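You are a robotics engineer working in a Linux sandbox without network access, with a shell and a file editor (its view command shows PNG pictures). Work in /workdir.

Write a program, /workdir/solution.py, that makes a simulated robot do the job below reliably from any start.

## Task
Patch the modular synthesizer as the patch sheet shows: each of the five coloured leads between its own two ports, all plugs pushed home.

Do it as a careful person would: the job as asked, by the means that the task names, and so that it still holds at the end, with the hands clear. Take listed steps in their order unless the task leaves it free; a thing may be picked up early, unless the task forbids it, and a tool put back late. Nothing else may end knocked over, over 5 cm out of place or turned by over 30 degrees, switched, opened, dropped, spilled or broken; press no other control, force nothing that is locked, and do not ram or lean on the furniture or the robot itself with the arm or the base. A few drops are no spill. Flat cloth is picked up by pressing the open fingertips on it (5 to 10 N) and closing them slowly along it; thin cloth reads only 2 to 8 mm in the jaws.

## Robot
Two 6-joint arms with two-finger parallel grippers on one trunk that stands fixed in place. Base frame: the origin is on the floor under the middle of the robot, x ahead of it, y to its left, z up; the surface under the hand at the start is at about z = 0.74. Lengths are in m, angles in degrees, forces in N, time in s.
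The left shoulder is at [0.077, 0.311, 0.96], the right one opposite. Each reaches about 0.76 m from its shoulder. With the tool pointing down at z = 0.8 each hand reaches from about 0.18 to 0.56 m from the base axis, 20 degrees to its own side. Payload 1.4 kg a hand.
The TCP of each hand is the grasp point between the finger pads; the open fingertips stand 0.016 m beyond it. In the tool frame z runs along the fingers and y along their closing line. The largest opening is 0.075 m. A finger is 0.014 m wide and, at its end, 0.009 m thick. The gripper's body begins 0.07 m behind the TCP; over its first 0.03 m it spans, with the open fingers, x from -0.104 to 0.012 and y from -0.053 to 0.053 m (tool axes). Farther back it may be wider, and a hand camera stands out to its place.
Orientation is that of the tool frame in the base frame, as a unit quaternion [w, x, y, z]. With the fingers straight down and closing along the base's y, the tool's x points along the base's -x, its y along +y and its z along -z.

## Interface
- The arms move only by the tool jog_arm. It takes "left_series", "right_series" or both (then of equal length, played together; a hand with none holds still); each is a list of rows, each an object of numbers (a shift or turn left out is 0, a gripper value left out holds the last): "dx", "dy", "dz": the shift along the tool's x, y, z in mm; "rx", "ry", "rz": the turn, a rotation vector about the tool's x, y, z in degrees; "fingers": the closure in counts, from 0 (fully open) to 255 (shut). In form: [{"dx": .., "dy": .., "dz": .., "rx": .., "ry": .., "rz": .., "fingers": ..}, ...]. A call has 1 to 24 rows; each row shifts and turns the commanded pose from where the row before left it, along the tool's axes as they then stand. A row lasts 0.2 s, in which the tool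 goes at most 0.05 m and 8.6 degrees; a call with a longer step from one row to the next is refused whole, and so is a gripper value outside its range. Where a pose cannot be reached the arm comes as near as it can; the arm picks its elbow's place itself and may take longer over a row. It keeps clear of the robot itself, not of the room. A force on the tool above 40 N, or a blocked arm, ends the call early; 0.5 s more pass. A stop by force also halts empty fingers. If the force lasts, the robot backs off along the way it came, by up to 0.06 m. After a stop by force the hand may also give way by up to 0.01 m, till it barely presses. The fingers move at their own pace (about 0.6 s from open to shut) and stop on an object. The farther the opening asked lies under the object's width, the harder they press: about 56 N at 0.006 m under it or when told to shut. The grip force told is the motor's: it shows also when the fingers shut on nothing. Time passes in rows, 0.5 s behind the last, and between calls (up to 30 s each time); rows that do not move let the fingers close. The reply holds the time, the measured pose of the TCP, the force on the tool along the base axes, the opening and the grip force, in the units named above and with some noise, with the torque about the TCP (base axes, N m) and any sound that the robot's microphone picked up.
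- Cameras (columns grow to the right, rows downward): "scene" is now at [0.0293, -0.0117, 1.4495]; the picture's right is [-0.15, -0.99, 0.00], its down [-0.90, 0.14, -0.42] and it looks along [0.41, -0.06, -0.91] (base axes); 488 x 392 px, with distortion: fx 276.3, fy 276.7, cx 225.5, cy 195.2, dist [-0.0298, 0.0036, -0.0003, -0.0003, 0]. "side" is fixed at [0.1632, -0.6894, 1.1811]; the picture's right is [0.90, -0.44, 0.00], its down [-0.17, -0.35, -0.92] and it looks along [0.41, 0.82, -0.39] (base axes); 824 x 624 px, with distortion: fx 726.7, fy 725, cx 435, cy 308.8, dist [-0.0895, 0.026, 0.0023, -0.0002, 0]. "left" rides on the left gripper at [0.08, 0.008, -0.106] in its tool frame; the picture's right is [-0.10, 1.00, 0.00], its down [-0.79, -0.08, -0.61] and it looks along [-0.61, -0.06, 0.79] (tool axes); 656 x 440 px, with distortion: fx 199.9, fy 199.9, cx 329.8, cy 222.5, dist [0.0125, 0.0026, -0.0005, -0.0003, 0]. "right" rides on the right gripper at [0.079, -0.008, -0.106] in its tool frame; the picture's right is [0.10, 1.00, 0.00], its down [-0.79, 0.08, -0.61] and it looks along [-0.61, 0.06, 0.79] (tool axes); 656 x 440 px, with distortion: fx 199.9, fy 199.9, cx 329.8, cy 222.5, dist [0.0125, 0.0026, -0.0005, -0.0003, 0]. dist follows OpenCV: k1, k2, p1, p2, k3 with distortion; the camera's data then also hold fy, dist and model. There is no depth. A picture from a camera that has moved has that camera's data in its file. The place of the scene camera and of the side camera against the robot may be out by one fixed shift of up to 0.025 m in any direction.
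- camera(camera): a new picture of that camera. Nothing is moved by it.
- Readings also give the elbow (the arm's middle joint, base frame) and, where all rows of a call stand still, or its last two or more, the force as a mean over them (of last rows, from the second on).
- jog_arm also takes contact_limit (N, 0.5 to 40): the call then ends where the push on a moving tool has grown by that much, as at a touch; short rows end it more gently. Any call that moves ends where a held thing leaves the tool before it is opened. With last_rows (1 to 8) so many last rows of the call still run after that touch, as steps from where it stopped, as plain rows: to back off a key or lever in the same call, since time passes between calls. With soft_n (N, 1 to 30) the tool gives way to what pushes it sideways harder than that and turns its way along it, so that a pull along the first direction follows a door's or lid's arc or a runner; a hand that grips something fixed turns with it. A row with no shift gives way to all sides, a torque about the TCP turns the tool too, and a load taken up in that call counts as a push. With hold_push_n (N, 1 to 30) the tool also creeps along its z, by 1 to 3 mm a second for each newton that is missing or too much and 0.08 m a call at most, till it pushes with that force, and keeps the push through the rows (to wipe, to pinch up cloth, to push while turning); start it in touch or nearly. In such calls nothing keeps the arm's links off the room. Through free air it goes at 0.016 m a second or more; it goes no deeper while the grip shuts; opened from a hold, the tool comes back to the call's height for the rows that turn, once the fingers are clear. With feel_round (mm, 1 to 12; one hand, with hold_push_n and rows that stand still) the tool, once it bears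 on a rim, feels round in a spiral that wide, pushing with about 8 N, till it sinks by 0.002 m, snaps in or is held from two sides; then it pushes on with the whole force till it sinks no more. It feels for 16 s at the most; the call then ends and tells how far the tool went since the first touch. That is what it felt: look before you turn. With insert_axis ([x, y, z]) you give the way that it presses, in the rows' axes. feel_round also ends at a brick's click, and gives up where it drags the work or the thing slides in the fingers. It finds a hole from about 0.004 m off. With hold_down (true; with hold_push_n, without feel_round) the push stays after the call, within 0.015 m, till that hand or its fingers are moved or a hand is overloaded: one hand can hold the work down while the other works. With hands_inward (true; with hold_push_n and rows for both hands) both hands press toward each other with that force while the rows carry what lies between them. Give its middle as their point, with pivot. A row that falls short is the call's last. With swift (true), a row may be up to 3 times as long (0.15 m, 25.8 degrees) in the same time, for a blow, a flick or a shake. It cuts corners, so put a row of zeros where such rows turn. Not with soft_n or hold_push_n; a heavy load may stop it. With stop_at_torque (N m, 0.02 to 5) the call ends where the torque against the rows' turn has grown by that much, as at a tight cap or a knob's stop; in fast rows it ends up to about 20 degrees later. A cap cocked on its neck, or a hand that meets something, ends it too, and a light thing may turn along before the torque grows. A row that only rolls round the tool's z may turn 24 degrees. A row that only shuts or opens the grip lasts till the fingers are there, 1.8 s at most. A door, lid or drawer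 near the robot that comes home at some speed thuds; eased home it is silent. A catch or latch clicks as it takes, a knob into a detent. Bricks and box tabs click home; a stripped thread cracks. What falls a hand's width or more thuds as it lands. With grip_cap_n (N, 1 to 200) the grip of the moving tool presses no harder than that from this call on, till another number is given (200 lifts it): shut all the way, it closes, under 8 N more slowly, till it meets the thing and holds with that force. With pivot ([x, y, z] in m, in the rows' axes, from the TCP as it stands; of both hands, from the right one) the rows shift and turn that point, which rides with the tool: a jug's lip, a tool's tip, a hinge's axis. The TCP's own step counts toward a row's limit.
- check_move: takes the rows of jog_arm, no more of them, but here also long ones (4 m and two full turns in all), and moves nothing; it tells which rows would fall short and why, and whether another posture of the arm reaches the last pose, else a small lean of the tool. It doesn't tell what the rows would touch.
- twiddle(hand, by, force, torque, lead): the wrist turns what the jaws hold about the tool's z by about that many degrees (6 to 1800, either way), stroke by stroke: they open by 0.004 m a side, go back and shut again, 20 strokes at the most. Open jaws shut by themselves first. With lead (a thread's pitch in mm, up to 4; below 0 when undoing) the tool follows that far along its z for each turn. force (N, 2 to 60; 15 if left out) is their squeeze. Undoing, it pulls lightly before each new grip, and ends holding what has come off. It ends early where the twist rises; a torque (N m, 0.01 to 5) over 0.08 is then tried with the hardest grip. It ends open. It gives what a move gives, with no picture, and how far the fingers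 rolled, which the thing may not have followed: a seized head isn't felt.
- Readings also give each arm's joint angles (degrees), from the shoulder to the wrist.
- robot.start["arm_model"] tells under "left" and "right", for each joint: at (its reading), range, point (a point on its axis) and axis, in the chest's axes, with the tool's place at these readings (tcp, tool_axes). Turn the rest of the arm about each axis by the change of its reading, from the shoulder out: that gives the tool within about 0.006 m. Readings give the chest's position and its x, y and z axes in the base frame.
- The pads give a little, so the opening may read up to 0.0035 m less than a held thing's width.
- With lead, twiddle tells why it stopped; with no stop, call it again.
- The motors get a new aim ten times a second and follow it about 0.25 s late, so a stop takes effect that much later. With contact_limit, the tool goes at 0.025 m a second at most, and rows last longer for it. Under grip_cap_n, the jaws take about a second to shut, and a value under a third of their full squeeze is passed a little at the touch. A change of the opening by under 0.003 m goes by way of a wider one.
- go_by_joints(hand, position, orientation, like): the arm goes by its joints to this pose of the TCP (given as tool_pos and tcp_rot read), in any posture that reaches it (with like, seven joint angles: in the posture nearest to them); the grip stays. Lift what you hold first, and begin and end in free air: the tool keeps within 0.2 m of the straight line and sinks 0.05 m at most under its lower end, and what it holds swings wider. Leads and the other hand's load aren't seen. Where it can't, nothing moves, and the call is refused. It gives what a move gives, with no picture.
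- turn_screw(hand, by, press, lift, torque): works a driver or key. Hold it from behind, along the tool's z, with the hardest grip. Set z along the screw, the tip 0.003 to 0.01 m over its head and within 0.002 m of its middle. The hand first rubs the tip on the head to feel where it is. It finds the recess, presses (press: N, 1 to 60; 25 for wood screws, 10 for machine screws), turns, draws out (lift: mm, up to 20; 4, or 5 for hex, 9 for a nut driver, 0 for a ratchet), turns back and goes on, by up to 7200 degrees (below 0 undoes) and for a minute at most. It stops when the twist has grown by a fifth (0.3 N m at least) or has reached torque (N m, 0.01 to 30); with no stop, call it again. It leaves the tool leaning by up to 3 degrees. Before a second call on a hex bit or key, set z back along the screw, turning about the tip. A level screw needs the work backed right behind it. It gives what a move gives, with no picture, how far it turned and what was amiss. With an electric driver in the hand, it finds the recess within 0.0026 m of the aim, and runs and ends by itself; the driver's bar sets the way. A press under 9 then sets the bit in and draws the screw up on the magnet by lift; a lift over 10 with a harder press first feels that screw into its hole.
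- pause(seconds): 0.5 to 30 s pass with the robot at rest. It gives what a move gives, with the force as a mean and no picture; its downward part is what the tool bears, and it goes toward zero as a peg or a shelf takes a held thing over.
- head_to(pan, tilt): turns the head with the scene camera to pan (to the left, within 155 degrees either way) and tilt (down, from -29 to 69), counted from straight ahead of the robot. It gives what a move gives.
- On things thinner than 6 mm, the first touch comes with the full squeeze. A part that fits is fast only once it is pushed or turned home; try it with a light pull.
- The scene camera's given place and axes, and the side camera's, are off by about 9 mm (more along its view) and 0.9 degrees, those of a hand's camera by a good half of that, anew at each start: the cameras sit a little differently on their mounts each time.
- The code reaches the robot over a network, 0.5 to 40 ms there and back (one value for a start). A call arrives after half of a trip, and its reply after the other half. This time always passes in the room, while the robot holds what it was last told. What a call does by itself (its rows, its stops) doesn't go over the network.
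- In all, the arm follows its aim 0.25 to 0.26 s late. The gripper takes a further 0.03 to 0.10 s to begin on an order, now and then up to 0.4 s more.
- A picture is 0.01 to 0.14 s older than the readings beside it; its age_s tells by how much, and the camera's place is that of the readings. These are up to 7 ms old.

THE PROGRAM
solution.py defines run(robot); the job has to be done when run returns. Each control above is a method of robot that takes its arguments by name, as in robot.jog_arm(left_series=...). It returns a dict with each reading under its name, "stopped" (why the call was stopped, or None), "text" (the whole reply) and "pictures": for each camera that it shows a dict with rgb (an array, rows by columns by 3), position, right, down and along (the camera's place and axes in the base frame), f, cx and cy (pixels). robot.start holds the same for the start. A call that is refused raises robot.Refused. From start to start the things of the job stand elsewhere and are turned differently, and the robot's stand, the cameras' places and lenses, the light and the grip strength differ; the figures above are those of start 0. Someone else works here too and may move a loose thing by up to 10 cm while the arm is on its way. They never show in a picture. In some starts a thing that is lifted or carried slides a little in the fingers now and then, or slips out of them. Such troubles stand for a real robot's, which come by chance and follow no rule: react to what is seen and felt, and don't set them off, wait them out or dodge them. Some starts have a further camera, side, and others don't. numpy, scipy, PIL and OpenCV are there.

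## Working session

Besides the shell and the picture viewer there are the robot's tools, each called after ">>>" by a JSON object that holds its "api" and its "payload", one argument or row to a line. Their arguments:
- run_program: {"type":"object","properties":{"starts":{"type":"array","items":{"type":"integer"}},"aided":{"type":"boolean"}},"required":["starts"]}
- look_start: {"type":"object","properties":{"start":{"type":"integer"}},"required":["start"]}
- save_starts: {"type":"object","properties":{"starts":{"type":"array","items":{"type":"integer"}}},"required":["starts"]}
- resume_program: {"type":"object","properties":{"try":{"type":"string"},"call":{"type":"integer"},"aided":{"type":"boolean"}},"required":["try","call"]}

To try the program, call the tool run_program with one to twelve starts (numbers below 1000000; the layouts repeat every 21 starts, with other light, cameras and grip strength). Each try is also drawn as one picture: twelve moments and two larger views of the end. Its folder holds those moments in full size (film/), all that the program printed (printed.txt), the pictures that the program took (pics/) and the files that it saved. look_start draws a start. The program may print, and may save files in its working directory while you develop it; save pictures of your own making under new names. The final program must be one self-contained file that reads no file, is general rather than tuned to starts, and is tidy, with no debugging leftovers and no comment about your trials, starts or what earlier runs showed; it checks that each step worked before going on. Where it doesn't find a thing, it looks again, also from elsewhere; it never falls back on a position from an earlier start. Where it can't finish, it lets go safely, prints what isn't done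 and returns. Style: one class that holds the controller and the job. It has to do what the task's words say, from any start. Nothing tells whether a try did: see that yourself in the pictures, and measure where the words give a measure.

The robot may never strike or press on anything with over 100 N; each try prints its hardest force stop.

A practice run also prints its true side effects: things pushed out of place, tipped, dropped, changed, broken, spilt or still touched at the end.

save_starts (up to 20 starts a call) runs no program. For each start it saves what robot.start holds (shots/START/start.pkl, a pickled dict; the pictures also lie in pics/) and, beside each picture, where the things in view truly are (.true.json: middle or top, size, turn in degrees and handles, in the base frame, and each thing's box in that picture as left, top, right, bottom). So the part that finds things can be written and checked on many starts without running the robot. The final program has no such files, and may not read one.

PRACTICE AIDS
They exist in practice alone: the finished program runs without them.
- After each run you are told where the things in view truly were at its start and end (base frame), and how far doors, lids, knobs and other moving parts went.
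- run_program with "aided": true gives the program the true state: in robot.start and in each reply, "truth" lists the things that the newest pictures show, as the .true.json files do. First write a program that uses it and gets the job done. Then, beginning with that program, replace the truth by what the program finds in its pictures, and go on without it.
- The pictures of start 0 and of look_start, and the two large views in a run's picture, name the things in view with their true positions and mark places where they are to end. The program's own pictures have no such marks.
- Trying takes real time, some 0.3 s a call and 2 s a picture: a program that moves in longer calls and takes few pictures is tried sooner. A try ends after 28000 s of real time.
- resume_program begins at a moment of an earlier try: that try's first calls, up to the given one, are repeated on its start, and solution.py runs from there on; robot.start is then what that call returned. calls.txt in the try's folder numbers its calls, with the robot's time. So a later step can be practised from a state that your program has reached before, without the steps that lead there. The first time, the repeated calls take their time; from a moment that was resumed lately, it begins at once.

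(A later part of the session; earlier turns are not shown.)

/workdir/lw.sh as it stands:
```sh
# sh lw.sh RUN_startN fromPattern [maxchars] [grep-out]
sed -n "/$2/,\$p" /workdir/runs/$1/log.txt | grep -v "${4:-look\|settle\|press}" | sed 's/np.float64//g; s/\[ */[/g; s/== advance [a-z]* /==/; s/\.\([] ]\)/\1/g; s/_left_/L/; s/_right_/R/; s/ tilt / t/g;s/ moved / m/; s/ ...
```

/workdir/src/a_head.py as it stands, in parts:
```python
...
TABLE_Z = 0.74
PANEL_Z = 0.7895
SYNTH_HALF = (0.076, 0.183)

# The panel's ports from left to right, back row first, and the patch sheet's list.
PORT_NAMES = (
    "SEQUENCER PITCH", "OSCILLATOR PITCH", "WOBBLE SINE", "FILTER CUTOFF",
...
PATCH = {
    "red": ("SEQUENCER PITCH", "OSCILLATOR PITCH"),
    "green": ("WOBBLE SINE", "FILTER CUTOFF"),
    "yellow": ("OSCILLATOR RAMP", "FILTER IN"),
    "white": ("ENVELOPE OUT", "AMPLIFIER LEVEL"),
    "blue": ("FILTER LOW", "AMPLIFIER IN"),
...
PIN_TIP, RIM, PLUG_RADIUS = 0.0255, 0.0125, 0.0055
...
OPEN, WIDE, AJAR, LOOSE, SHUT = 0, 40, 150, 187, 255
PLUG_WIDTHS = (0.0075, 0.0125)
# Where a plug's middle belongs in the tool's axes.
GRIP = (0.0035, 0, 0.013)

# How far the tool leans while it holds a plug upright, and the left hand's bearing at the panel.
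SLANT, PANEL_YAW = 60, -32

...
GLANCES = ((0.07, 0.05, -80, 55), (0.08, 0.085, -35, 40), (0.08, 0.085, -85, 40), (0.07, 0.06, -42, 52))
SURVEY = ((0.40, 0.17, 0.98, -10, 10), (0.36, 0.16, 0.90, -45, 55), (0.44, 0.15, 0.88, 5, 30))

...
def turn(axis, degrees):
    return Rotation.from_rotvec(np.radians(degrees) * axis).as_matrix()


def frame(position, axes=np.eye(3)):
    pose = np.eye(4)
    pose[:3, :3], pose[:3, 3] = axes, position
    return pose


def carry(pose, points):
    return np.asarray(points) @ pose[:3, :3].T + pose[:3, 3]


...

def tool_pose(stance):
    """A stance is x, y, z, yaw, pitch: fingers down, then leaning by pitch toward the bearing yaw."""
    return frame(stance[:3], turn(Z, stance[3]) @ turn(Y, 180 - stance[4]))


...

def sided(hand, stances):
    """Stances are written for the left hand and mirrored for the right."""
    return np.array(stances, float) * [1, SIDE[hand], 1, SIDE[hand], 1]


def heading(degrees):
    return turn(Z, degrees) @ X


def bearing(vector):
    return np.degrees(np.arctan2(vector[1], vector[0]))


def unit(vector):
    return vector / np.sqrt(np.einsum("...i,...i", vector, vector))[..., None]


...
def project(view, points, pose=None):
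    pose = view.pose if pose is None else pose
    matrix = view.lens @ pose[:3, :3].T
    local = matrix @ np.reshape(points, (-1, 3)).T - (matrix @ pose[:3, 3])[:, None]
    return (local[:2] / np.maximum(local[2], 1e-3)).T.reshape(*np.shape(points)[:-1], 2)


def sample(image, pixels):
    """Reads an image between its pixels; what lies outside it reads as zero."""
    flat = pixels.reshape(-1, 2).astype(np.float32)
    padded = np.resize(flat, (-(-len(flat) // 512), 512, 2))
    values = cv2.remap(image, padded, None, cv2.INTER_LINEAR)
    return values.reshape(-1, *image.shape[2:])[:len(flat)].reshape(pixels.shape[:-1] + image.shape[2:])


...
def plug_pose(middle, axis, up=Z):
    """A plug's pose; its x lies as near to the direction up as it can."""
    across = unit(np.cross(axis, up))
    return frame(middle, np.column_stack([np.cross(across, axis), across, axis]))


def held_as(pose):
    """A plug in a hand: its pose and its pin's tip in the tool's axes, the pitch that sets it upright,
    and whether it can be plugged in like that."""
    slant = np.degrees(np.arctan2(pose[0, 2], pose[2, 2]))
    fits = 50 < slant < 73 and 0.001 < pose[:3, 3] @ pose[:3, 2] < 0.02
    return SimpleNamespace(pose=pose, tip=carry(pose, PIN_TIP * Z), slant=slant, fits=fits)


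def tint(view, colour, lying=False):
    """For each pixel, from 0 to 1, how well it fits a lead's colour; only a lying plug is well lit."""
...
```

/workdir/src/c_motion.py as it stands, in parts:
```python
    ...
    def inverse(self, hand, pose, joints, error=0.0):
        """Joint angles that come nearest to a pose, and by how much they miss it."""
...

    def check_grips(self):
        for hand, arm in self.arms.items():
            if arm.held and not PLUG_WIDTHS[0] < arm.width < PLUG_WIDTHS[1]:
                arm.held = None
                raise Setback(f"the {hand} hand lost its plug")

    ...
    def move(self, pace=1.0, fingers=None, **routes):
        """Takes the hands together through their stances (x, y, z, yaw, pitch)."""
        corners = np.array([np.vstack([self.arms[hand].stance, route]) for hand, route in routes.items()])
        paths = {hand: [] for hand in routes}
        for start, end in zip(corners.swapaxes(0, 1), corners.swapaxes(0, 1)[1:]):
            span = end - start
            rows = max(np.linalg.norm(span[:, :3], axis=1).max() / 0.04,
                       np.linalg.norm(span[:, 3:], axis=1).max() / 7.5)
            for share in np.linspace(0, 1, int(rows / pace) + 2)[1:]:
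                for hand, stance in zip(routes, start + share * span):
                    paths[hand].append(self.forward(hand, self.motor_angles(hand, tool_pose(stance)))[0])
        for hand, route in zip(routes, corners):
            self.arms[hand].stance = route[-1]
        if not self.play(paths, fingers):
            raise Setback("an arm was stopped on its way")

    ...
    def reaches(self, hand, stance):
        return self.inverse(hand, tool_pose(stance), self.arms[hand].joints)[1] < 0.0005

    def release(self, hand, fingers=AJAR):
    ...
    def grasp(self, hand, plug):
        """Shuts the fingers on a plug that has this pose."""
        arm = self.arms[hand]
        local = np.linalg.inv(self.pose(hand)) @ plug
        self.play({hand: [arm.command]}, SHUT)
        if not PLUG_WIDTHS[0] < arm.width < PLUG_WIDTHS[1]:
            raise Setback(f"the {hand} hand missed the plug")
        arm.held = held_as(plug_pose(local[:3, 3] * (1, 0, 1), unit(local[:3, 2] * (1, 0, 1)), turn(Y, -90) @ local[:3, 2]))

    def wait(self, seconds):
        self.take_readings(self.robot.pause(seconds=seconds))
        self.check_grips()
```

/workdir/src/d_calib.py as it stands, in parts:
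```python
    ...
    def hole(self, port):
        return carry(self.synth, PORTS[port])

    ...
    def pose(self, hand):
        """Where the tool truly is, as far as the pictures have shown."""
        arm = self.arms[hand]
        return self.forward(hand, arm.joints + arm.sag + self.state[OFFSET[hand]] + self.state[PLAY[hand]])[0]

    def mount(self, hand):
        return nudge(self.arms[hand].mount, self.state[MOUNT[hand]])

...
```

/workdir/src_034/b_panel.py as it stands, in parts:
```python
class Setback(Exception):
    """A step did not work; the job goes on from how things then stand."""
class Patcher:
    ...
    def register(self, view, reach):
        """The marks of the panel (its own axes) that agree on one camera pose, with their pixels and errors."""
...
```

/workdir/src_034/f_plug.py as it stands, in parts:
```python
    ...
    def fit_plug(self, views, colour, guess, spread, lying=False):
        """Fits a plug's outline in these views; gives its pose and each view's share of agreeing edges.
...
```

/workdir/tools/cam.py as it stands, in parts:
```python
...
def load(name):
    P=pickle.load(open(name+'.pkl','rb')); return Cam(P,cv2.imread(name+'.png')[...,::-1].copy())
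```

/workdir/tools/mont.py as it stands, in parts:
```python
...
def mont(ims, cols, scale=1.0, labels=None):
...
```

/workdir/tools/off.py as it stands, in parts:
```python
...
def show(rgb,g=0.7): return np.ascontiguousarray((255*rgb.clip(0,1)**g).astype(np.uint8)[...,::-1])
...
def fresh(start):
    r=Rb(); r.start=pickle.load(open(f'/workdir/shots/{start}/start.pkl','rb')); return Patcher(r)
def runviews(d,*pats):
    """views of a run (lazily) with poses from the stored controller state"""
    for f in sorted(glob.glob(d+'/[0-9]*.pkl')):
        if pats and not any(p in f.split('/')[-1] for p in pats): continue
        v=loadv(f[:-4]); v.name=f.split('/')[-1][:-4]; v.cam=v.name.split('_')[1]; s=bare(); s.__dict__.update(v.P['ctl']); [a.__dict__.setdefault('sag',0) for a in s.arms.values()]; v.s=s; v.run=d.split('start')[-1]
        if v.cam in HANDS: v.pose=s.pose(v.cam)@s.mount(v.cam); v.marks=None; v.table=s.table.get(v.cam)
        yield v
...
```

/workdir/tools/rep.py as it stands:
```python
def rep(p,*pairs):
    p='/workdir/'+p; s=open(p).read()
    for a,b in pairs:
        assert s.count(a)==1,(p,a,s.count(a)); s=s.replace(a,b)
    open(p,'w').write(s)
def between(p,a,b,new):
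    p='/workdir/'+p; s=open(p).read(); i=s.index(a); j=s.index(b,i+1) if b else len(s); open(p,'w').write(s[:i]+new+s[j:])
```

```bash
cd /workdir; python - <<'E'
import pickle,re
B=pickle.load(open('runs/035_start43/body.pkl','rb'))
print(len(B)); 
for b in B[:3]+B[40:42]: print(b[:4],b[5][:500].replace('\n',' // '))
E
```

```text
160
(-0.06, 0.83, -10, 15) left hand would fall short: row 1, 2, 3, 4, 5, 6, 7, 8, 9, 10, 11, 12, 13, 14, 15, 16, 17, 18, 19, 20, 21, 22, 23 (row 1: the arm would meet the other arm; short by 0.051 m and 14.0 degrees; another posture of the arm reaches the last pose)
(-0.06, 0.83, -10, 40) left hand would fall short: row 1, 2, 3, 4, 5, 6, 7, 8, 9, 10, 11, 12, 15, 16, 17, 18, 19, 20, 21, 22, 23 (row 1: the arm would meet the other arm; short by 0.027 m and 6.0 degrees; no clear posture reaches the last pose from here; it does with the tool turned by [-6.0, 12.0, -7.0] degrees about the base axes)
(-0.06, 0.83, -10, 55) left hand would fall short: row 1, 13, 14, 15, 16, 17, 18, 19, 20, 21, 22, 23 (row 1: the arm would meet the other arm; short by 0.009 m and 2.0 degrees; no clear posture reaches the last pose from here; it does with the tool turned by [-8.0, 23.0, -17.0] degrees about the base axes)
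(0, 0.83, -10, 15) every row is in reach
(0, 0.83, -10, 40) left hand would fall short: row 14, 15, 16, 17, 18, 19, 20, 21, 22, 23 (row 14: the arm would meet the robot's body; short by 0.011 m and 0.0 degrees; no clear posture reaches the last pose from here; it does with the tool turned by [-6.0, 12.0, -7.0] degrees about the base axes)
```

```bash
cd /workdir; python - <<'E'
import pickle,re,numpy as np
B=pickle.load(open('runs/035_start43/body.pkl','rb'))
rows={}
for y,z,yaw,pitch,xs,t in B:
    m=re.search(r'\(row (\d+): ([^;]*);',t)
    if not m: c='  ok  '
    else:
        k=int(m.group(1)); why=m.group(2)
        c=f"{xs[k-1]*1000:4.0f}"+('B' if 'body' in why else 'O' if 'other arm' in why else 'S' if 'itself' in why else 'r')+' '
    rows.setdefault((y,z,yaw),[]).append(c)
for k,v in rows.items(): print(k,''.join(v))
print({re.search(r'\(row (\d+): ([^;]*);',b[5]).group(2) for b in B if '(row' in b[5]})
E
for s in 65 54; do grep -B3 -A2 STOP runs/035_start$s/log.txt | cut -c1-110; done
```

```text
(-0.06, 0.83, -10)  440O  440O  440O  314B  366B 
(-0.06, 0.83, -30)  440O  440O  293B  293B  356B 
(-0.06, 0.83, -55)  440O  240B  251B  251B  377r 
(-0.06, 0.83, -80)  440O  219B  230B  230B  314r 
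(-0.06, 0.92, -10)  440O  440O  440O  440O  440O 
(-0.06, 0.92, -30)  440O  440O  440O   ok   282B 
(-0.06, 0.92, -55)  440O  440O   ok    ok   240B 
(-0.06, 0.92, -80)  440O   ok    ok    ok    ok  
(0, 0.83, -10)   ok   303B  314B  314B  377B 
(0, 0.83, -30)   ok   293B  293B  293B  430r 
(0, 0.83, -55)  209B  240B  251B  251B  419r 
(0, 0.83, -80)  209B  219B  230B  230B  345r 
(0, 0.92, -10)   ok    ok    ok    ok   293B 
(0, 0.92, -30)   ok    ok    ok    ok   282B 
(0, 0.92, -55)   ok    ok    ok    ok   240B 
(0, 0.92, -80)   ok    ok    ok    ok    ok  
(0.06, 0.83, -10)   ok   303B  314B  314B  440r 
(0.06, 0.83, -30)   ok   293B  293B  293B  440r 
(0.06, 0.83, -55)  209B  240B  251B  251r  440r 
(0.06, 0.83, -80)  209B  219B  230B  230B  345r 
(0.06, 0.92, -10)   ok    ok    ok    ok   293B 
(0.06, 0.92, -30)   ok    ok    ok    ok   282B 
(0.06, 0.92, -55)   ok    ok    ok    ok   282r 
(0.06, 0.92, -80)   ok    ok    ok    ok   230r 
(0.14, 0.83, -10)   ok   303B  314B  314B  440r 
(0.14, 0.83, -30)   ok   293B  293B  324r  440r 
(0.14, 0.83, -55)  209B  240B  251B  293r  440r 
(0.14, 0.83, -80)  209B  219B  230B  230B  261r 
(0.14, 0.92, -10)   ok    ok    ok    ok   324r 
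(0.14, 0.92, -30)   ok   209B   ok   219B  345r 
(0.14, 0.92, -55)   ok   209B   ok   209B  314r 
(0.14, 0.92, -80)   ok    ok    ok    ok   219r 
{'the arm would meet the other arm', "the arm would meet the robot's body", 'joint 3, 4 at its end (1 is at the shoulder)', 'joint 3 at its end (1 is at the shoulder)', 'joint 4 at its end (1 is at the shoulder)'}
  peck [0. 0.] [-2.2  0.7 -2.7]
  press 8 [-3.2  0.1 -9.3] 72 
hole left True 1
  STOP 189 stopped in row 1 (left hand): the arm was blocked; the commanded pose is now the measured one
  press 11 [-1.6  0.3 -8.9] 101 BLOCKED
  press 4 [ -2.1   2.1 -11.3] 38 
--
  press 20 [ -6.1   0.5 -19.7] 129 
  press 21 [ -6.1   0.7 -20.1] 136 
  press 22 [ -6.7  -0.1 -20.8] 142 
  STOP 215 stopped in row 1 (right hand): the arm was blocked; the commanded pose is now the measured one
  press 23 [ -2.   -0.6 -12.9] 148 BLOCKED
  press 4 [ -2.5  -0.2 -14.9] 22 
  press 8 [ -3.4  -0.8 -10.4] 73 
hole left True 1
  press -3 [-1.6 -1.  -6.7] 22 
  STOP 263 stopped in row 1 (left hand): the arm was blocked; the commanded pose is now the measured one
  press -7 [-2.1  0.2 -7.2] 64 BLOCKED
  STOP 264 stopped in row 2 (left hand): the arm was blocked; the commanded pose is now the measured one
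  press -11 [-2.   1.3 -2.3] 92 BLOCKED
  press -14 [ 49.8   1.6 105. ] 119 
--
  press 13 [ -4.3  -1.6 -18.4] 117 
  press 14 [ -5.1  -3.5 -19.7] 124 
  press 15 [ -5.5  -1.9 -20.3] 130 
  STOP 294 stopped in row 1 (left hand): the arm was blocked; the commanded pose is now the measured one
  press 16 [ -1.7   0.5 -13.2] 137 BLOCKED
  press 4 [ -2.4   0.6 -15. ] 30 
--
  press 13 [ -5.3  -3.4 -17.5] 82 
  press 14 [ -5.4  -3.4 -17.4] 87 
  press 15 [ -6.1  -3.1 -18.1] 93 
  STOP 319 stopped in row 1 (right hand): the arm was blocked; the commanded pose is now the measured one
  press 16 [ -2.6  -2.3 -14.8] 99 BLOCKED
  press 4 [ -3.3  -2.5 -15.5] 21 
```

```bash
cd /workdir
ls runs/034_start50 | grep png | tr '\n' ' ' | cut -c1-1500; sh lw.sh 034_start50 "advance yellow" 1500; cat tools/mont.py
```

```text
000_scene_4.png 001_left_6.png 002_right_7.png 003_left_9.png 004_right_10.png 005_left_12.png 006_right_13.png 007_scene_all.png 008_left_16.png 009_right_17.png 010_right_20.png 011_left_29.png 012_left_31.png 013_left_33.png 014_right_43.png 015_right_45.png 016_right_47.png 017_right_49.png 018_right_51.png 019_right_53.png 020_right_55.png 021_right_57.png 022_right_59.png 023_right_62.png 024_right_64.png 025_left_72.png 026_right_73.png 027_left_75.png 028_left_77.png 029_right_88.png 030_right_90.png 031_side_donered.png 032_scene_donered.png 033_left_112.png 034_right_113.png 035_left_115.png 036_right_116.png 037_left_118.png 038_right_119.png 039_right_122.png 040_left_133.png 041_left_135.png 042_left_137.png 043_left_139.png 044_right_150.png 045_right_152.png 046_right_154.png 047_left_160.png 048_right_161.png 049_left_163.png 050_left_165.png 051_right_175.png 052_right_177.png 053_side_donegreen.png 054_scene_donegreen.png 055_left_202.png 056_right_203.png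 057_left_205.png 058_right_206.png 059_left_208.png 060_right_209.png 061_left_212.png 062_side_setback.png 063_scene_setback.png 064_left_228.png 065_right_229.png 066_left_231.png 067_right_232.png 068_left_234.png 069_right_235.png 070_left_238.png 071_side_setback.png 072_scene_setback.png 073_left_253.png 074_right_254.png 075_left_256.png 076_right_257.png 077_left_259.png 078_right_260.png 079_left_263.png 080_side_setback.png 081_scene_setback.png film.png 
==200 314.2|lying 055L202 [('[-1.4 0.5 -0.5] t90/90', 0.57), ('[-0.7 0.1 -0.5] t90/90', 0.57)]|lying 056R203 []|lying 057L205 [('[-1.2 0.5 -0.5] t90/90', 0.71), ('[-1.7 0.6 -0.5] t90/90', 0.7)]|lying 058R206 []|lying 059L208 [('[-2.5 0.7 -0.5] t90/90', 0.57), ('[-2.3 0.3 -0.5] t90/90', 0.64)]|lying 060R209 []|chosen ('left', 0, 20) [389 120] 23|refind 061L212 [0.58] m0.4 [-1.4 0.9 -0.3] t90/90|SETBACK 218 the left hand missed the plug|==226 353.6|lying 064L228 [('[-2.2 0.4 -0.5] t90/90', 0.55), ('[-2.3 -0.9 -0.6] t90/90', 0.47)]|lying 065R229 []|lying 066L231 [('[-0.7 0.6 -0.5] t90/90', 0.46), ('[-2.3 0.5 -0.5] t90/90', 0.6)]|lying 067R232 []|lying 068L234 [('[-2.6 1 -0.5] t90/90', 0.56)]|lying 069R235 []|chosen ('left', 0, 20) [381 128] 14|refind 070L238 [0.62] m0.5 [-2.6 0.4 -0.7] t90/90|SETBACK 243 the left hand missed the plug|==251 390.7|lying 073L253 [('[-2 -0.3 -0.5] t90/90', 0.43), ('[-1.2 1.1 -0.5] t90/90', 0.62)]|lying 074R254 []|lying 075L256 [('[-1.5 -0.2 -0.5] t90/90', 0.52), ('[-1 1.1 -0.4] t90/90', 0.62)]|lying 076R257 []|lying 077L259 [('[-3 1.5 -0.5] t90/90', 0.5), ('[-2 -0.7 -0.5] t90/90', 0.43)]|lying 078R260 []|chosen ('left', 0, 20) [379 132] 15|refind 079L263 [0.48] m2.0 [-1.2 0.7 -0.4] t90/90|SETBACK 267 the left hand missed the plug|d} hand missed the plug")|<run_path>.Setback: the left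 hand missed the plug||During handling of the above exception, another exception occurred:||Traceback (most recent call last):| File "solution.py", line 1265, in run| s.

import sys, cv2, numpy as np
def mont(ims, cols, scale=1.0, labels=None):
    ims=[cv2.resize(i,None,fx=scale,fy=scale,interpolation=cv2.INTER_CUBIC if scale>1 else cv2.INTER_AREA) if scale!=1 else i.copy() for i in ims]
    h=max(i.shape[0] for i in ims); w=max(i.shape[1] for i in ims)
    rows=(len(ims)+cols-1)//cols
    out=np.zeros((rows*h,cols*w,3),np.uint8)
    for k,i in enumerate(ims):
        if labels: cv2.putText(i,str(labels[k]),(5,18),0,0.6,(0,255,255),2)
        out[k//cols*h:k//cols*h+i.shape[0],k%cols*w:k%cols*w+i.shape[1]]=i
    return out
if __name__=='__main__':
    out,cols,scale=sys.argv[1],int(sys.argv[2]),float(sys.argv[3])
    fs=sys.argv[4:]
    cv2.imwrite(out,mont([cv2.imread(f) for f in fs],cols,scale,[f.split('/')[-1][:-4] if 'shots' not in f else f.split('/')[1] for f in fs]))
```

```bash
cd /workdir; python - <<'E'
import cv2,sys
sys.path.insert(0,'tools')
from mont import mont
a=cv2.imread('runs/034_start50/061_left_212.png')[60:300,200:460]
b=cv2.imread('runs/034_start50/057_left_205.png')[60:300,200:460]
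cv2.imwrite('v/a.png',mont([a,b],2,2.2))
E
```

```text
(no output)
```

View /workdir/v/a.png

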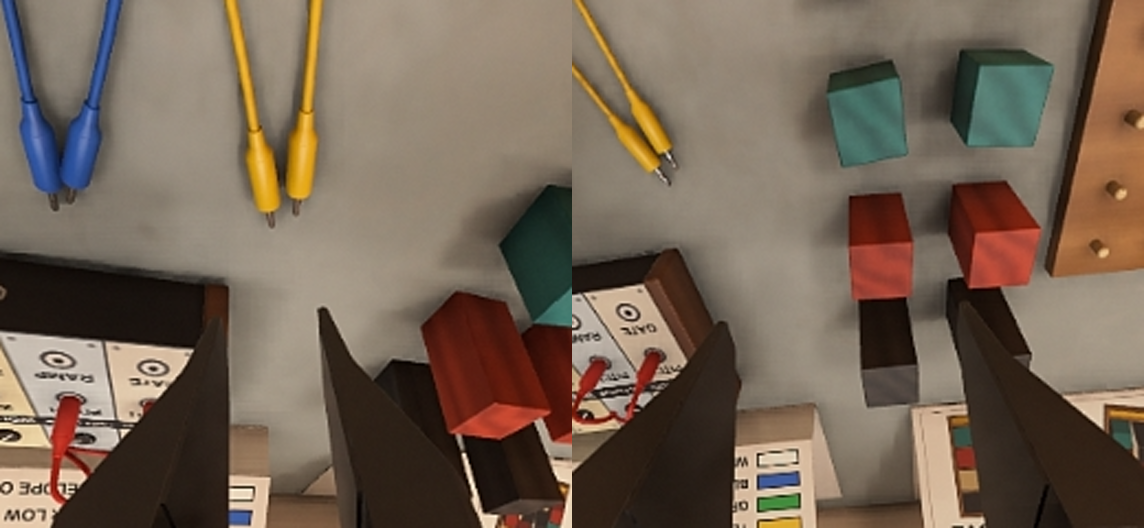

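```bash
cd /workdir; cat > /tmp/t1.py <<'E'
import sys; sys.path.insert(0,'/workdir/tools')
from off import *
for run in (56,66,68):
    vs=list(runviews(f'/workdir/runs/034_start{run}','_end'))
    for v in vs:
        v.s.standing={p:0.802 for c in PATCH for p in PATCH[c]}
        m=v.s.register(v,0.006)
        if m: v.pose=m.pose
        out=[]
        for col,ports in PATCH.items():
            for p in ports:
                g=plug_pose(v.s.hole(p)+RIM*Z,-Z,heading(bearing(v.s.hole(p)-v.pose[:3,3])))
                P,(q,)=v.s.fit_plug([v],col,g,[0.0003,0.0005,0.003,0.02,0.02])
                d=sample(tint(v,col),project(v,g[:3,3]+np.outer([-.006,0,.006,.012],Z))).mean()
                out.append(f"{col[0]}{q:.2f}/{d:.1f}/{1000*(P[2,3]-.802):+.0f}")
        print(run,v.name[4:],len(m.points) if m else None,' '.join(out))
    if run==66: cv2.imwrite('/workdir/v/a.png',mont([show(v.rgb)[::-1,::-1][100:400] for v in vs],2,1))
E
timeout 250 python /tmp/t1.py
```

```text
56 left_end0 24 r0.69/1.0/+0 r0.62/1.0/-0 g0.63/1.0/+0 g0.65/1.0/+0 y0.52/1.0/-0 y0.52/1.0/-1 w0.51/1.0/-0 w0.42/1.0/+2 b0.63/1.0/+0 b0.70/1.0/+1
56 right_end0 23 r0.69/1.0/+0 r0.69/1.0/-1 g0.51/1.0/-1 g0.49/1.0/+0 y0.45/1.0/-1 y0.40/1.0/-2 w0.51/1.0/-1 w0.37/1.0/+2 b0.65/1.0/+0 b0.61/1.0/+1
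56 left_end1 23 r0.72/1.0/+2 r0.70/1.0/-0 g0.50/1.0/+0 g0.56/1.0/-1 y0.60/1.0/+1 y0.61/1.0/+2 w0.56/1.0/-2 w0.51/1.0/-2 b0.55/1.0/+1 b0.74/1.0/+1
56 right_end1 27 r0.58/1.0/-2 r0.62/1.0/-1 g0.45/1.0/+7 g0.43/1.0/+7 y0.51/1.0/+1 y0.52/1.0/+1 w0.36/1.0/-3 w0.50/1.0/-1 b0.57/1.0/+1 b0.66/1.0/+2
56 left_end2 14 r0.76/1.0/+1 r0.64/1.0/+0 g0.64/1.0/+0 g0.63/1.0/+1 y0.65/1.0/+1 y0.63/1.0/+0 w0.42/1.0/+1 w0.44/1.0/+2 b0.70/1.0/+1 b0.68/1.0/+1
56 right_end2 16 r0.49/1.0/+0 r0.64/1.0/+0 g0.57/1.0/-0 g0.52/1.0/+0 y0.40/1.0/+0 y0.65/1.0/+0 w0.50/1.0/+0 w0.34/1.0/+1 b0.67/1.0/+0 b0.68/1.0/+0
66 left_end0 22 r0.66/1.0/+0 r0.14/0.0/-1 g0.63/1.0/+0 g0.42/0.8/+1 y0.62/1.0/+1 y0.52/1.0/-1 w0.53/1.0/-2 w0.42/0.8/-1 b0.62/1.0/+1 b0.39/0.3/-2
66 right_end0 11 r0.08/0.0/-5 r0.68/1.0/+0 g0.50/1.0/-0 g0.47/0.8/-0 y0.30/1.0/-2 y0.62/1.0/+0 w0.27/0.6/-3 w0.35/0.8/+1 b0.63/1.0/+0 b0.60/1.0/+0
66 left_end1 24 r0.59/1.0/+2 r0.39/0.3/-1 g0.43/0.9/+1 g0.36/0.0/+1 y0.58/1.0/+1 y0.64/1.0/+1 w0.56/1.0/-0 w0.39/1.0/-1 b0.61/1.0/+1 b0.29/0.3/+3
66 right_end1 11 r0.40/0.5/+0 r0.56/1.0/-0 g0.24/0.1/+6 g0.30/0.7/+7 y0.56/1.0/-1 y0.59/1.0/-0 w0.27/1.0/+0 w0.48/1.0/+2 b0.56/1.0/+1 b0.54/1.0/+2
66 left_end2 18 r0.59/1.0/+0 r0.10/0.0/-0 g0.59/1.0/+0 g0.54/0.9/+0 y0.55/1.0/+0 y0.55/1.0/+0 w0.57/1.0/-0 w0.32/1.0/-1 b0.68/1.0/+0 b0.42/0.7/+0
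66 right_end2 7 r0.17/0.0/+2 r0.70/1.0/+0 g0.25/0.1/-1 g0.48/0.9/+1 y0.57/1.0/+1 y0.51/1.0/+1 w0.31/0.7/-0 w0.26/0.8/+0 b0.55/1.0/+0 b0.45/1.0/-1
68 left_end0 24 r0.71/1.0/+1 r0.47/0.8/-0 g0.52/1.0/+1 g0.69/1.0/+1 y0.62/1.0/+1 y0.59/1.0/-1 w0.43/1.0/-2 w0.36/1.0/-0 b0.64/1.0/-0 b0.68/1.0/+0
68 right_end0 25 r0.54/1.0/-1 r0.71/1.0/-0 g0.57/1.0/+1 g0.56/1.0/-0 y0.42/1.0/-1 y0.57/1.0/+0 w0.46/1.0/-1 w0.28/0.7/+0 b0.56/1.0/-0 b0.67/1.0/+1
68 left_end1 25 r0.63/1.0/+1 r0.64/1.0/+1 g0.51/1.0/+3 g0.56/1.0/+2 y0.63/1.0/+1 y0.63/1.0/+2 w0.45/1.0/-1 w0.49/1.0/-1 b0.64/1.0/+1 b0.53/1.0/+3
68 right_end1 26 r0.36/0.6/+0 r0.54/1.0/+5 g0.57/1.0/+2 g0.48/1.0/-0 y0.61/1.0/+1 y0.62/1.0/+2 w0.46/1.0/+2 w0.26/0.8/+5 b0.63/1.0/+2 b0.62/1.0/+1
68 left_end2 18 r0.69/1.0/+1 r0.64/1.0/+1 g0.56/1.0/+2 g0.63/1.0/+0 y0.64/1.0/+1 y0.60/1.0/+1 w0.66/1.0/+0 w0.40/1.0/-1 b0.71/1.0/-0 b0.72/1.0/-0
68 right_end2 16 r0.13/0.0/+0 r0.64/1.0/+0 g0.64/1.0/+2 g0.63/1.0/+1 y0.39/1.0/+1 y0.62/1.0/+1 w0.48/1.0/-0 w0.12/0.0/+2 b0.66/1.0/+0 b0.65/1.0/+1
```

View /workdir/v/a.png

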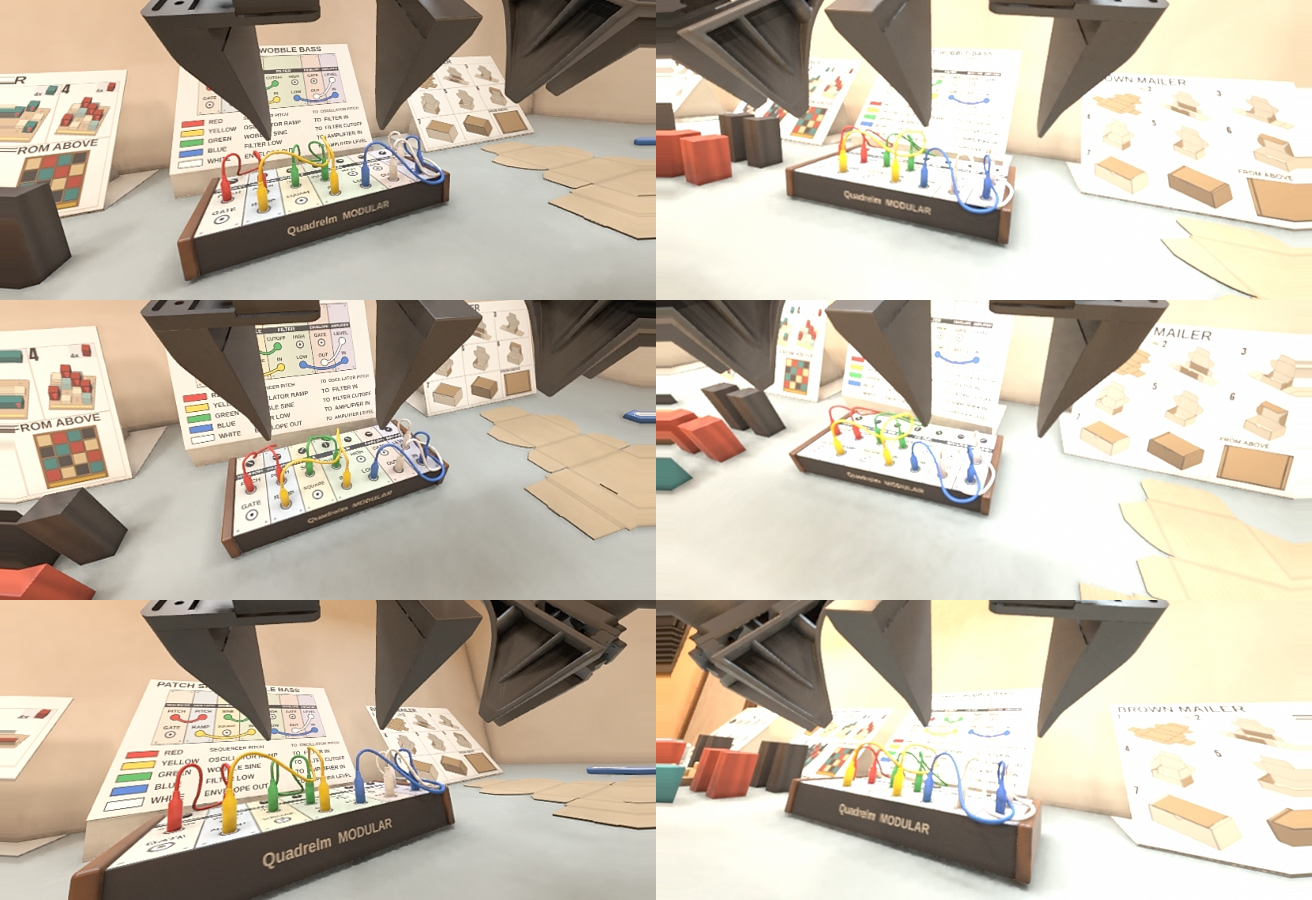

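```bash
cd /workdir; cp -r src src_035; cat > /tmp/ed1.py <<'E'
import sys; sys.path.insert(0,'/workdir/tools')
from rep import *
between('src/a_head.py','def tool_pose(stance):','def sided(','''def in_full(stance):
    return np.r_[stance, 0.0][:6]


def shifted(stance, shift):
    return in_full(stance) + np.r_[shift, 0, 0, 0]


def tool_pose(stance):
    """A stance is x, y, z, yaw, pitch and maybe roll: fingers down, then leaning by pitch toward the bearing yaw."""
    yaw, pitch, roll = in_full(stance)[3:]
    return frame(stance[:3], turn(Z, yaw) @ turn(X, roll) @ turn(Y, 180 - pitch))


def stance_of(pose):
    ahead = unit(np.cross(pose[:3, 1], Z))
    pitch = np.arctan2(pose[:3, 2] @ ahead, -pose[:3, 0] @ ahead)
    return np.r_[pose[:3, 3], bearing(ahead), np.degrees([pitch, np.arcsin(pose[2, 1])])]


''')
rep('src/a_head.py',
('PLUG_WIDTHS = (0.0075, 0.0125)\n','PLUG_WIDTHS, CABLE_WIDTHS = (0.0075, 0.0125), (0.0006, 0.005)\n'),
('GRIP = (0.0035, 0, 0.013)\n','''GRIP = (0.0035, 0, 0.013)
# How far behind a plug's middle its cable is taken where the plug itself can't be got at.
BY_CABLE = 0.044
'''),
('SURVEY = (','CHECKS = ((0.36, 0.10, 0.93, -10, 45), (0.38, 0.12, 0.89, -25, 60))\nSURVEY = ('),
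('SYNTH_HALF = (0.076, 0.183)\n','''SYNTH_HALF = (0.076, 0.183)
# Lower than this z, a hand's camera keeps ahead of this x so as to clear the robot's own base.
TRUNK_X, TRUNK_Z = 0.21, 0.9
'''),
('''    return SimpleNamespace(pose=pose, tip=carry(pose, PIN_TIP * Z), slant=slant, fits=fits)''',
'''    return SimpleNamespace(pose=pose, tip=carry(pose, PIN_TIP * Z), slant=slant, fits=fits,
                           by_cable=pose[:3, 3] @ pose[:3, 2] > 0.03)'''),
)
rep('src/c_motion.py',
('''            if arm.held and not PLUG_WIDTHS[0] < arm.width < PLUG_WIDTHS[1]:
''','''            if arm.held and not self.has_hold(hand, arm.held):
'''),
('''    def check_grips(self):''','''    def has_hold(self, hand, held):
        least, most = CABLE_WIDTHS if held.by_cable else PLUG_WIDTHS
        return least < self.arms[hand].width < most

    def check_grips(self):'''),
('''        """Takes the hands together through their stances (x, y, z, yaw, pitch)."""
        corners = np.array([np.vstack([self.arms[hand].stance, route]) for hand, route in routes.items()])
''','''        """Takes the hands together through their stances."""
        corners = np.array([[self.arms[hand].stance, *map(in_full, route if np.ndim(route[0]) else [route])]
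                            for hand, route in routes.items()])
'''),
('''        return self.inverse(hand, tool_pose(stance), self.arms[hand].joints)[1] < 0.0005
''','''        """Whether a hand can take this stance, with its camera clear of the table and of the robot's base."""
        arm, pose = self.arms[hand], tool_pose(stance)
        x, _, z = carry(pose, arm.mount[:3, 3])
        return z > TABLE_Z + 0.033 and (x > TRUNK_X or z > TRUNK_Z) and self.inverse(hand, pose, arm.joints)[1] < 0.0005
'''),
('''        if not PLUG_WIDTHS[0] < arm.width < PLUG_WIDTHS[1]:
            raise Setback(f"the {hand} hand missed the plug")
        arm.held = held_as(plug_pose(local[:3, 3] * (1, 0, 1), unit(local[:3, 2] * (1, 0, 1)), turn(Y, -90) @ local[:3, 2]))
''','''        held = held_as(plug_pose(local[:3, 3] * (1, 0, 1), unit(local[:3, 2] * (1, 0, 1)), turn(Y, -90) @ local[:3, 2]))
        if not self.has_hold(hand, held):
            raise Setback(f"the {hand} hand missed the plug")
        arm.held = held
'''))
E
python /tmp/ed1.py; cat > /tmp/t2.py <<'E'
import sys; sys.path.insert(0,'/workdir/tools')
from off import *
s=fresh(0)
for st in ([.3,.1,.9,-40,60,25],[.3,.1,.9,70,10,-30],[.3,.1,.9,-100,-10]): print(stance_of(tool_pose(st)))
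s.arms['left'].joints=s.inverse('left',tool_pose([.36,.05,.86,-52,55]),s.arms['left'].joints)[0]
def around(m,yaw,p,r): return np.r_[m-carry(tool_pose([0,0,0,yaw,p,r]),GRIP),yaw,p,r]
for m in ([.368,-.02,.818],[.33,-.02,.82],[.40,-.05,.82],[.37,.03,.82]):
  m=np.array(m); print(m)
  for yaw in (-38,-52,-68,-85):
    print(' ',yaw,'  '.join(''.join('#' if s.reaches('left',around(m,yaw,p,r)) and s.reaches('left',around(m-.05*heading(yaw),yaw,p,r)) else '.' for r in (-45,-30,-15,0,15,30,45)) for p in (45,60,70)))
for st in ((0.34,0.07,1.08,-55,16),(0.40,0.0,1.19,-35,75),(0.35,0.06,1.15,-55,34)):
  s.arms['left'].joints=s.inverse('left',tool_pose(st),s.arms['left'].joints)[0]; c=np.array([.37,.02,0])
  print(st,[d for d in range(-90,91,15) if s.reaches('left',[*(c+turn(Z,d)@(st[:3]-c)),st[3]+d,st[4]])])
import json
for k in range(21):
    T=json.load(open(glob.glob(f'/workdir/shots/{k}/pics/*scene.true.json')[0])); T=T if isinstance(T,list) else T.get('things',T)
    P=np.array([t['centre'] for t in T if t['name'].endswith(' plug')]); D=np.linalg.norm(P[:,None]-P,axis=2)+np.eye(len(P)); print(k,len(P),np.sort(D.min(1)*1000)[::2].round(),end=' | ')
E
timeout 200 python /tmp/t2.py
```

```text
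[  0.3   0.1   0.9 -40.   60.   25. ]
[  0.3   0.1   0.9  70.   10.  -30. ]
[   0.3    0.1    0.9 -100.   -10.     0. ]
[ 0.368 -0.02   0.818]
  -38 ######.  #######  ..#####
  -52 #######  #######  ######.
  -68 #######  #######  ######.
  -85 #######  #######  ######.
[ 0.33 -0.02  0.82]
  -38 .......  .......  .......
  -52 #####..  #######  ..###..
  -68 #######  #######  #####..
  -85 #######  #######  ######.
[ 0.4  -0.05  0.82]
  -38 #######  #######  #######
  -52 #######  #######  #######
  -68 #######  #######  ######.
  -85 #######  #######  #######
[0.37 0.03 0.82]
  -38 #######  #######  ..####.
  -52 #######  #######  #####..
  -68 #######  ######.  #####..
  -85 #######  #######  ######.
(0.34, 0.07, 1.08, -55, 16) []
(0.4, 0.0, 1.19, -35, 75) [-60, -45, -30, -15, 0, 15, 30, 45]
(0.35, 0.06, 1.15, -55, 34) [0, 15, 30]
0 10 [42. 42. 42. 43. 55.] | 1 10 [41. 42. 42. 42. 42.] | 2 10 [37. 42. 42. 42. 42.] | 3 10 [37. 42. 42. 42. 42.] | 4 10 [41. 42. 42. 42. 42.] | 5 10 [40. 42. 42. 42. 42.] | 6 10 [36. 42. 42. 42. 49.] | 7 10 [42. 42. 42. 42. 43.] | 8 10 [18. 26. 35. 39. 41.] | 9 10 [42. 42. 42. 42. 43.] | 10 10 [38. 42. 42. 43. 43.] | 11 10 [36. 40. 42. 42. 42.] | 12 10 [42. 42. 42. 42. 42.] | 13 10 [36. 39. 41. 42. 42.] | 14 10 [39. 40. 41. 42. 47.] | 15 10 [41. 41. 41. 42. 42.] | 16 10 [24. 41. 42. 42. 42.] | 17 9 [ 30.  35.  42.  42. 173.] | 18 10 [34. 35. 37. 40. 42.] | 19 10 [38. 40. 42. 42. 42.] | 20 10 [28. 38. 41. 42. 42.] | 
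```

```bash
cd /workdir; cat > /tmp/t2.py <<'E'
import sys; sys.path.insert(0,'/workdir/tools')
from off import *
s=fresh(0); a=s.arms['left']; print(np.degrees(a.limits).round().tolist())
for st in ((0.34,0.07,1.08,-55,16),(0.34,0.07,1.08,-55,22),(0.34,0.07,1.08,-55,28),(0.35,0.06,1.15,-55,34)):
  q,e=s.inverse('left',tool_pose(st),a.joints); a.joints=q; c=np.array([.37,.02,0]); print(st,np.degrees(q).round(),round(e*1000,1))
  print([(d,round(1000*s.inverse('left',tool_pose([*(c+turn(Z,d)@(st[:3]-c)),st[3]+d,st[4]]),q)[1])) for d in range(-90,121,15)])
E
timeout 200 python /tmp/t2.py; grep -h "^hanging" runs/034_*/log.txt | awk '{print $3}' | sort -n | uniq -c | tr '\n' ' ' | tr -s ' '; grep -h "^hanging.*tilt [0-9]*/[2-9][0-9]" runs/034_*/log.txt | cut -c1-100 | head -30
```

```text
[[-148.0, 173.0], [-88.0, 118.0], [2.0, 175.0], [-88.0, 88.0], [2.0, 178.0], [-118.0, 118.0]]
(0.34, 0.07, 1.08, -55, 16) [ 39.  18.  61.  84.  86. -15.] 7.9
[(-90, 68), (-75, 56), (-60, 45), (-45, 33), (-30, 22), (-15, 14), (0, 8), (15, 6), (30, 8), (45, 14), (60, 23), (75, 34), (90, 46), (105, 58), (120, 69)]
(0.34, 0.07, 1.08, -55, 22) [ 38.  14.  65.  79.  84. -15.] 0.0
[(-90, 74), (-75, 59), (-60, 42), (-45, 26), (-30, 11), (-15, 0), (0, 0), (15, 0), (30, 0), (45, 1), (60, 14), (75, 29), (90, 45), (105, 62), (120, 77)]
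(0.34, 0.07, 1.08, -55, 28) [ 38.   8.  74.  71.  82. -16.] 0.0
[(-90, 81), (-75, 61), (-60, 40), (-45, 20), (-30, 1), (-15, 0), (0, 0), (15, 0), (30, 0), (45, 0), (60, 4), (75, 24), (90, 45), (105, 65), (120, 85)]
(0.35, 0.06, 1.15, -55, 34) [ 37.  15.  50.  83.  80. -15.] 0.0
[(-90, 114), (-75, 91), (-60, 68), (-45, 45), (-30, 25), (-15, 9), (0, 0), (15, 0), (30, 0), (45, 10), (60, 27), (75, 49), (90, 72), (105, 96), (120, 120)]
 5 0.0 1 0.2 1 0.22 1 0.24 2 0.25 1 0.26 3 0.27 2 0.29 2 0.3 2 0.31 2 0.33 2 0.34 3 0.35 1 0.36 4 0.39 1 0.41 2 0.42 4 0.43 3 0.44 1 0.45 2 0.46 3 0.47 2 0.48 8 0.49 5 0.5 3 0.51 4 0.52 6 0.53 8 0.54 4 0.55 6 0.56 4 0.57 3 0.58 6 0.59 4 0.6 2 0.61 1 0.62 1 0.63 hanging 087_left_359 0.55 [ 6.  1. -6.] err [ 0.2 -0.7  0.2] tilt 24/24
hanging 089_left_371 0.43 [ 2.  6. -2.] err [-4.6 14.2  6.4] tilt 17/25
hanging 091_left_376 0.54 [ 6. -5. -6.] err [-0.  -0.2  2.4] tilt 24/24
hanging 093_left_388 0.52 [ 6. -5. -6.] err [-1.1  4.5  1.8] tilt 24/25
hanging 095_left_399 0.59 [  7. -10.  -7.] err [ 0.  -0.8  1. ] tilt 26/25
hanging 097_left_409 0.57 [  8. -11.  -7.] err [ 1.  -1.1  0.6] tilt 25/25
hanging 099_left_420 0.52 [  8. -12.  -8.] err [ 0.2 -2.   0.1] tilt 26/25
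hanging 101_left_432 0.59 [  8. -12.  -7.] err [-0.2 -1.   0.6] tilt 25/25
hanging 103_left_442 0.57 [  8. -11.  -7.] err [-0.3 -0.1  1. ] tilt 25/25
hanging 105_left_452 0.47 [  8. -11.  -7.] err [ 1.4 -2.3  0.7] tilt 24/25
hanging 107_left_461 0.5 [  9. -14. -11.] err [ 0.6 -3.7 -2.6] tilt 24/25
hanging 115_left_496 0.49 [-9. 20. 16.] err [ 1.6 -1.8  0.6] tilt 18/22
hanging 067_left_253 0.63 [-1.  3.  3.] err [-0.8  0.4  0.7] tilt 23/21
hanging 081_left_337 0.26 [-1. 61. 38.] err [ 9.3 55.5 25.1] tilt 11/40
hanging 082_left_339 0.25 [ 8. 58. 33.] err [18.8 52.1 20.5] tilt 10/40
hanging 083_left_341 0.34 [ 15. -12.   9.] err [ 26.9 -15.8  -4.5] tilt 33/40
hanging 085_left_346 0.51 [-11.   6.  13.] err [ 0.2 -0.3  0.2] tilt 39/40
hanging 090_left_366 0.29 [  3. -76.  -4.] err [ 13.9 -81.8 -16.3] tilt 7/39
hanging 091_left_368 0.27 [-4. 45. 35.] err [ 7.  39.5 23.2] tilt 10/39
hanging 092_left_370 0.33 [12. -9.  7.] err [ 23.1 -15.   -4.7] tilt 40/39
hanging 093_left_372 0.55 [-11.   5.  12.] err [ 0.7 -0.9 -0.1] tilt 38/39
hanging 072_right_279 0.39 [ 25. -30.  40.] err [-61.8 -26.8  42.5] tilt 11/21
hanging 080_left_351 0.3 [10. 64. 35.] err [20.1 51.1 25.7] tilt 16/33
hanging 081_left_353 0.31 [ 43. -16.  -9.] err [ 47.2 -35.3 -18.3] tilt 40/33
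hanging 082_left_355 0.52 [-7. 12.  9.] err [ 2.3 -0.5  0. ] tilt 33/33
```

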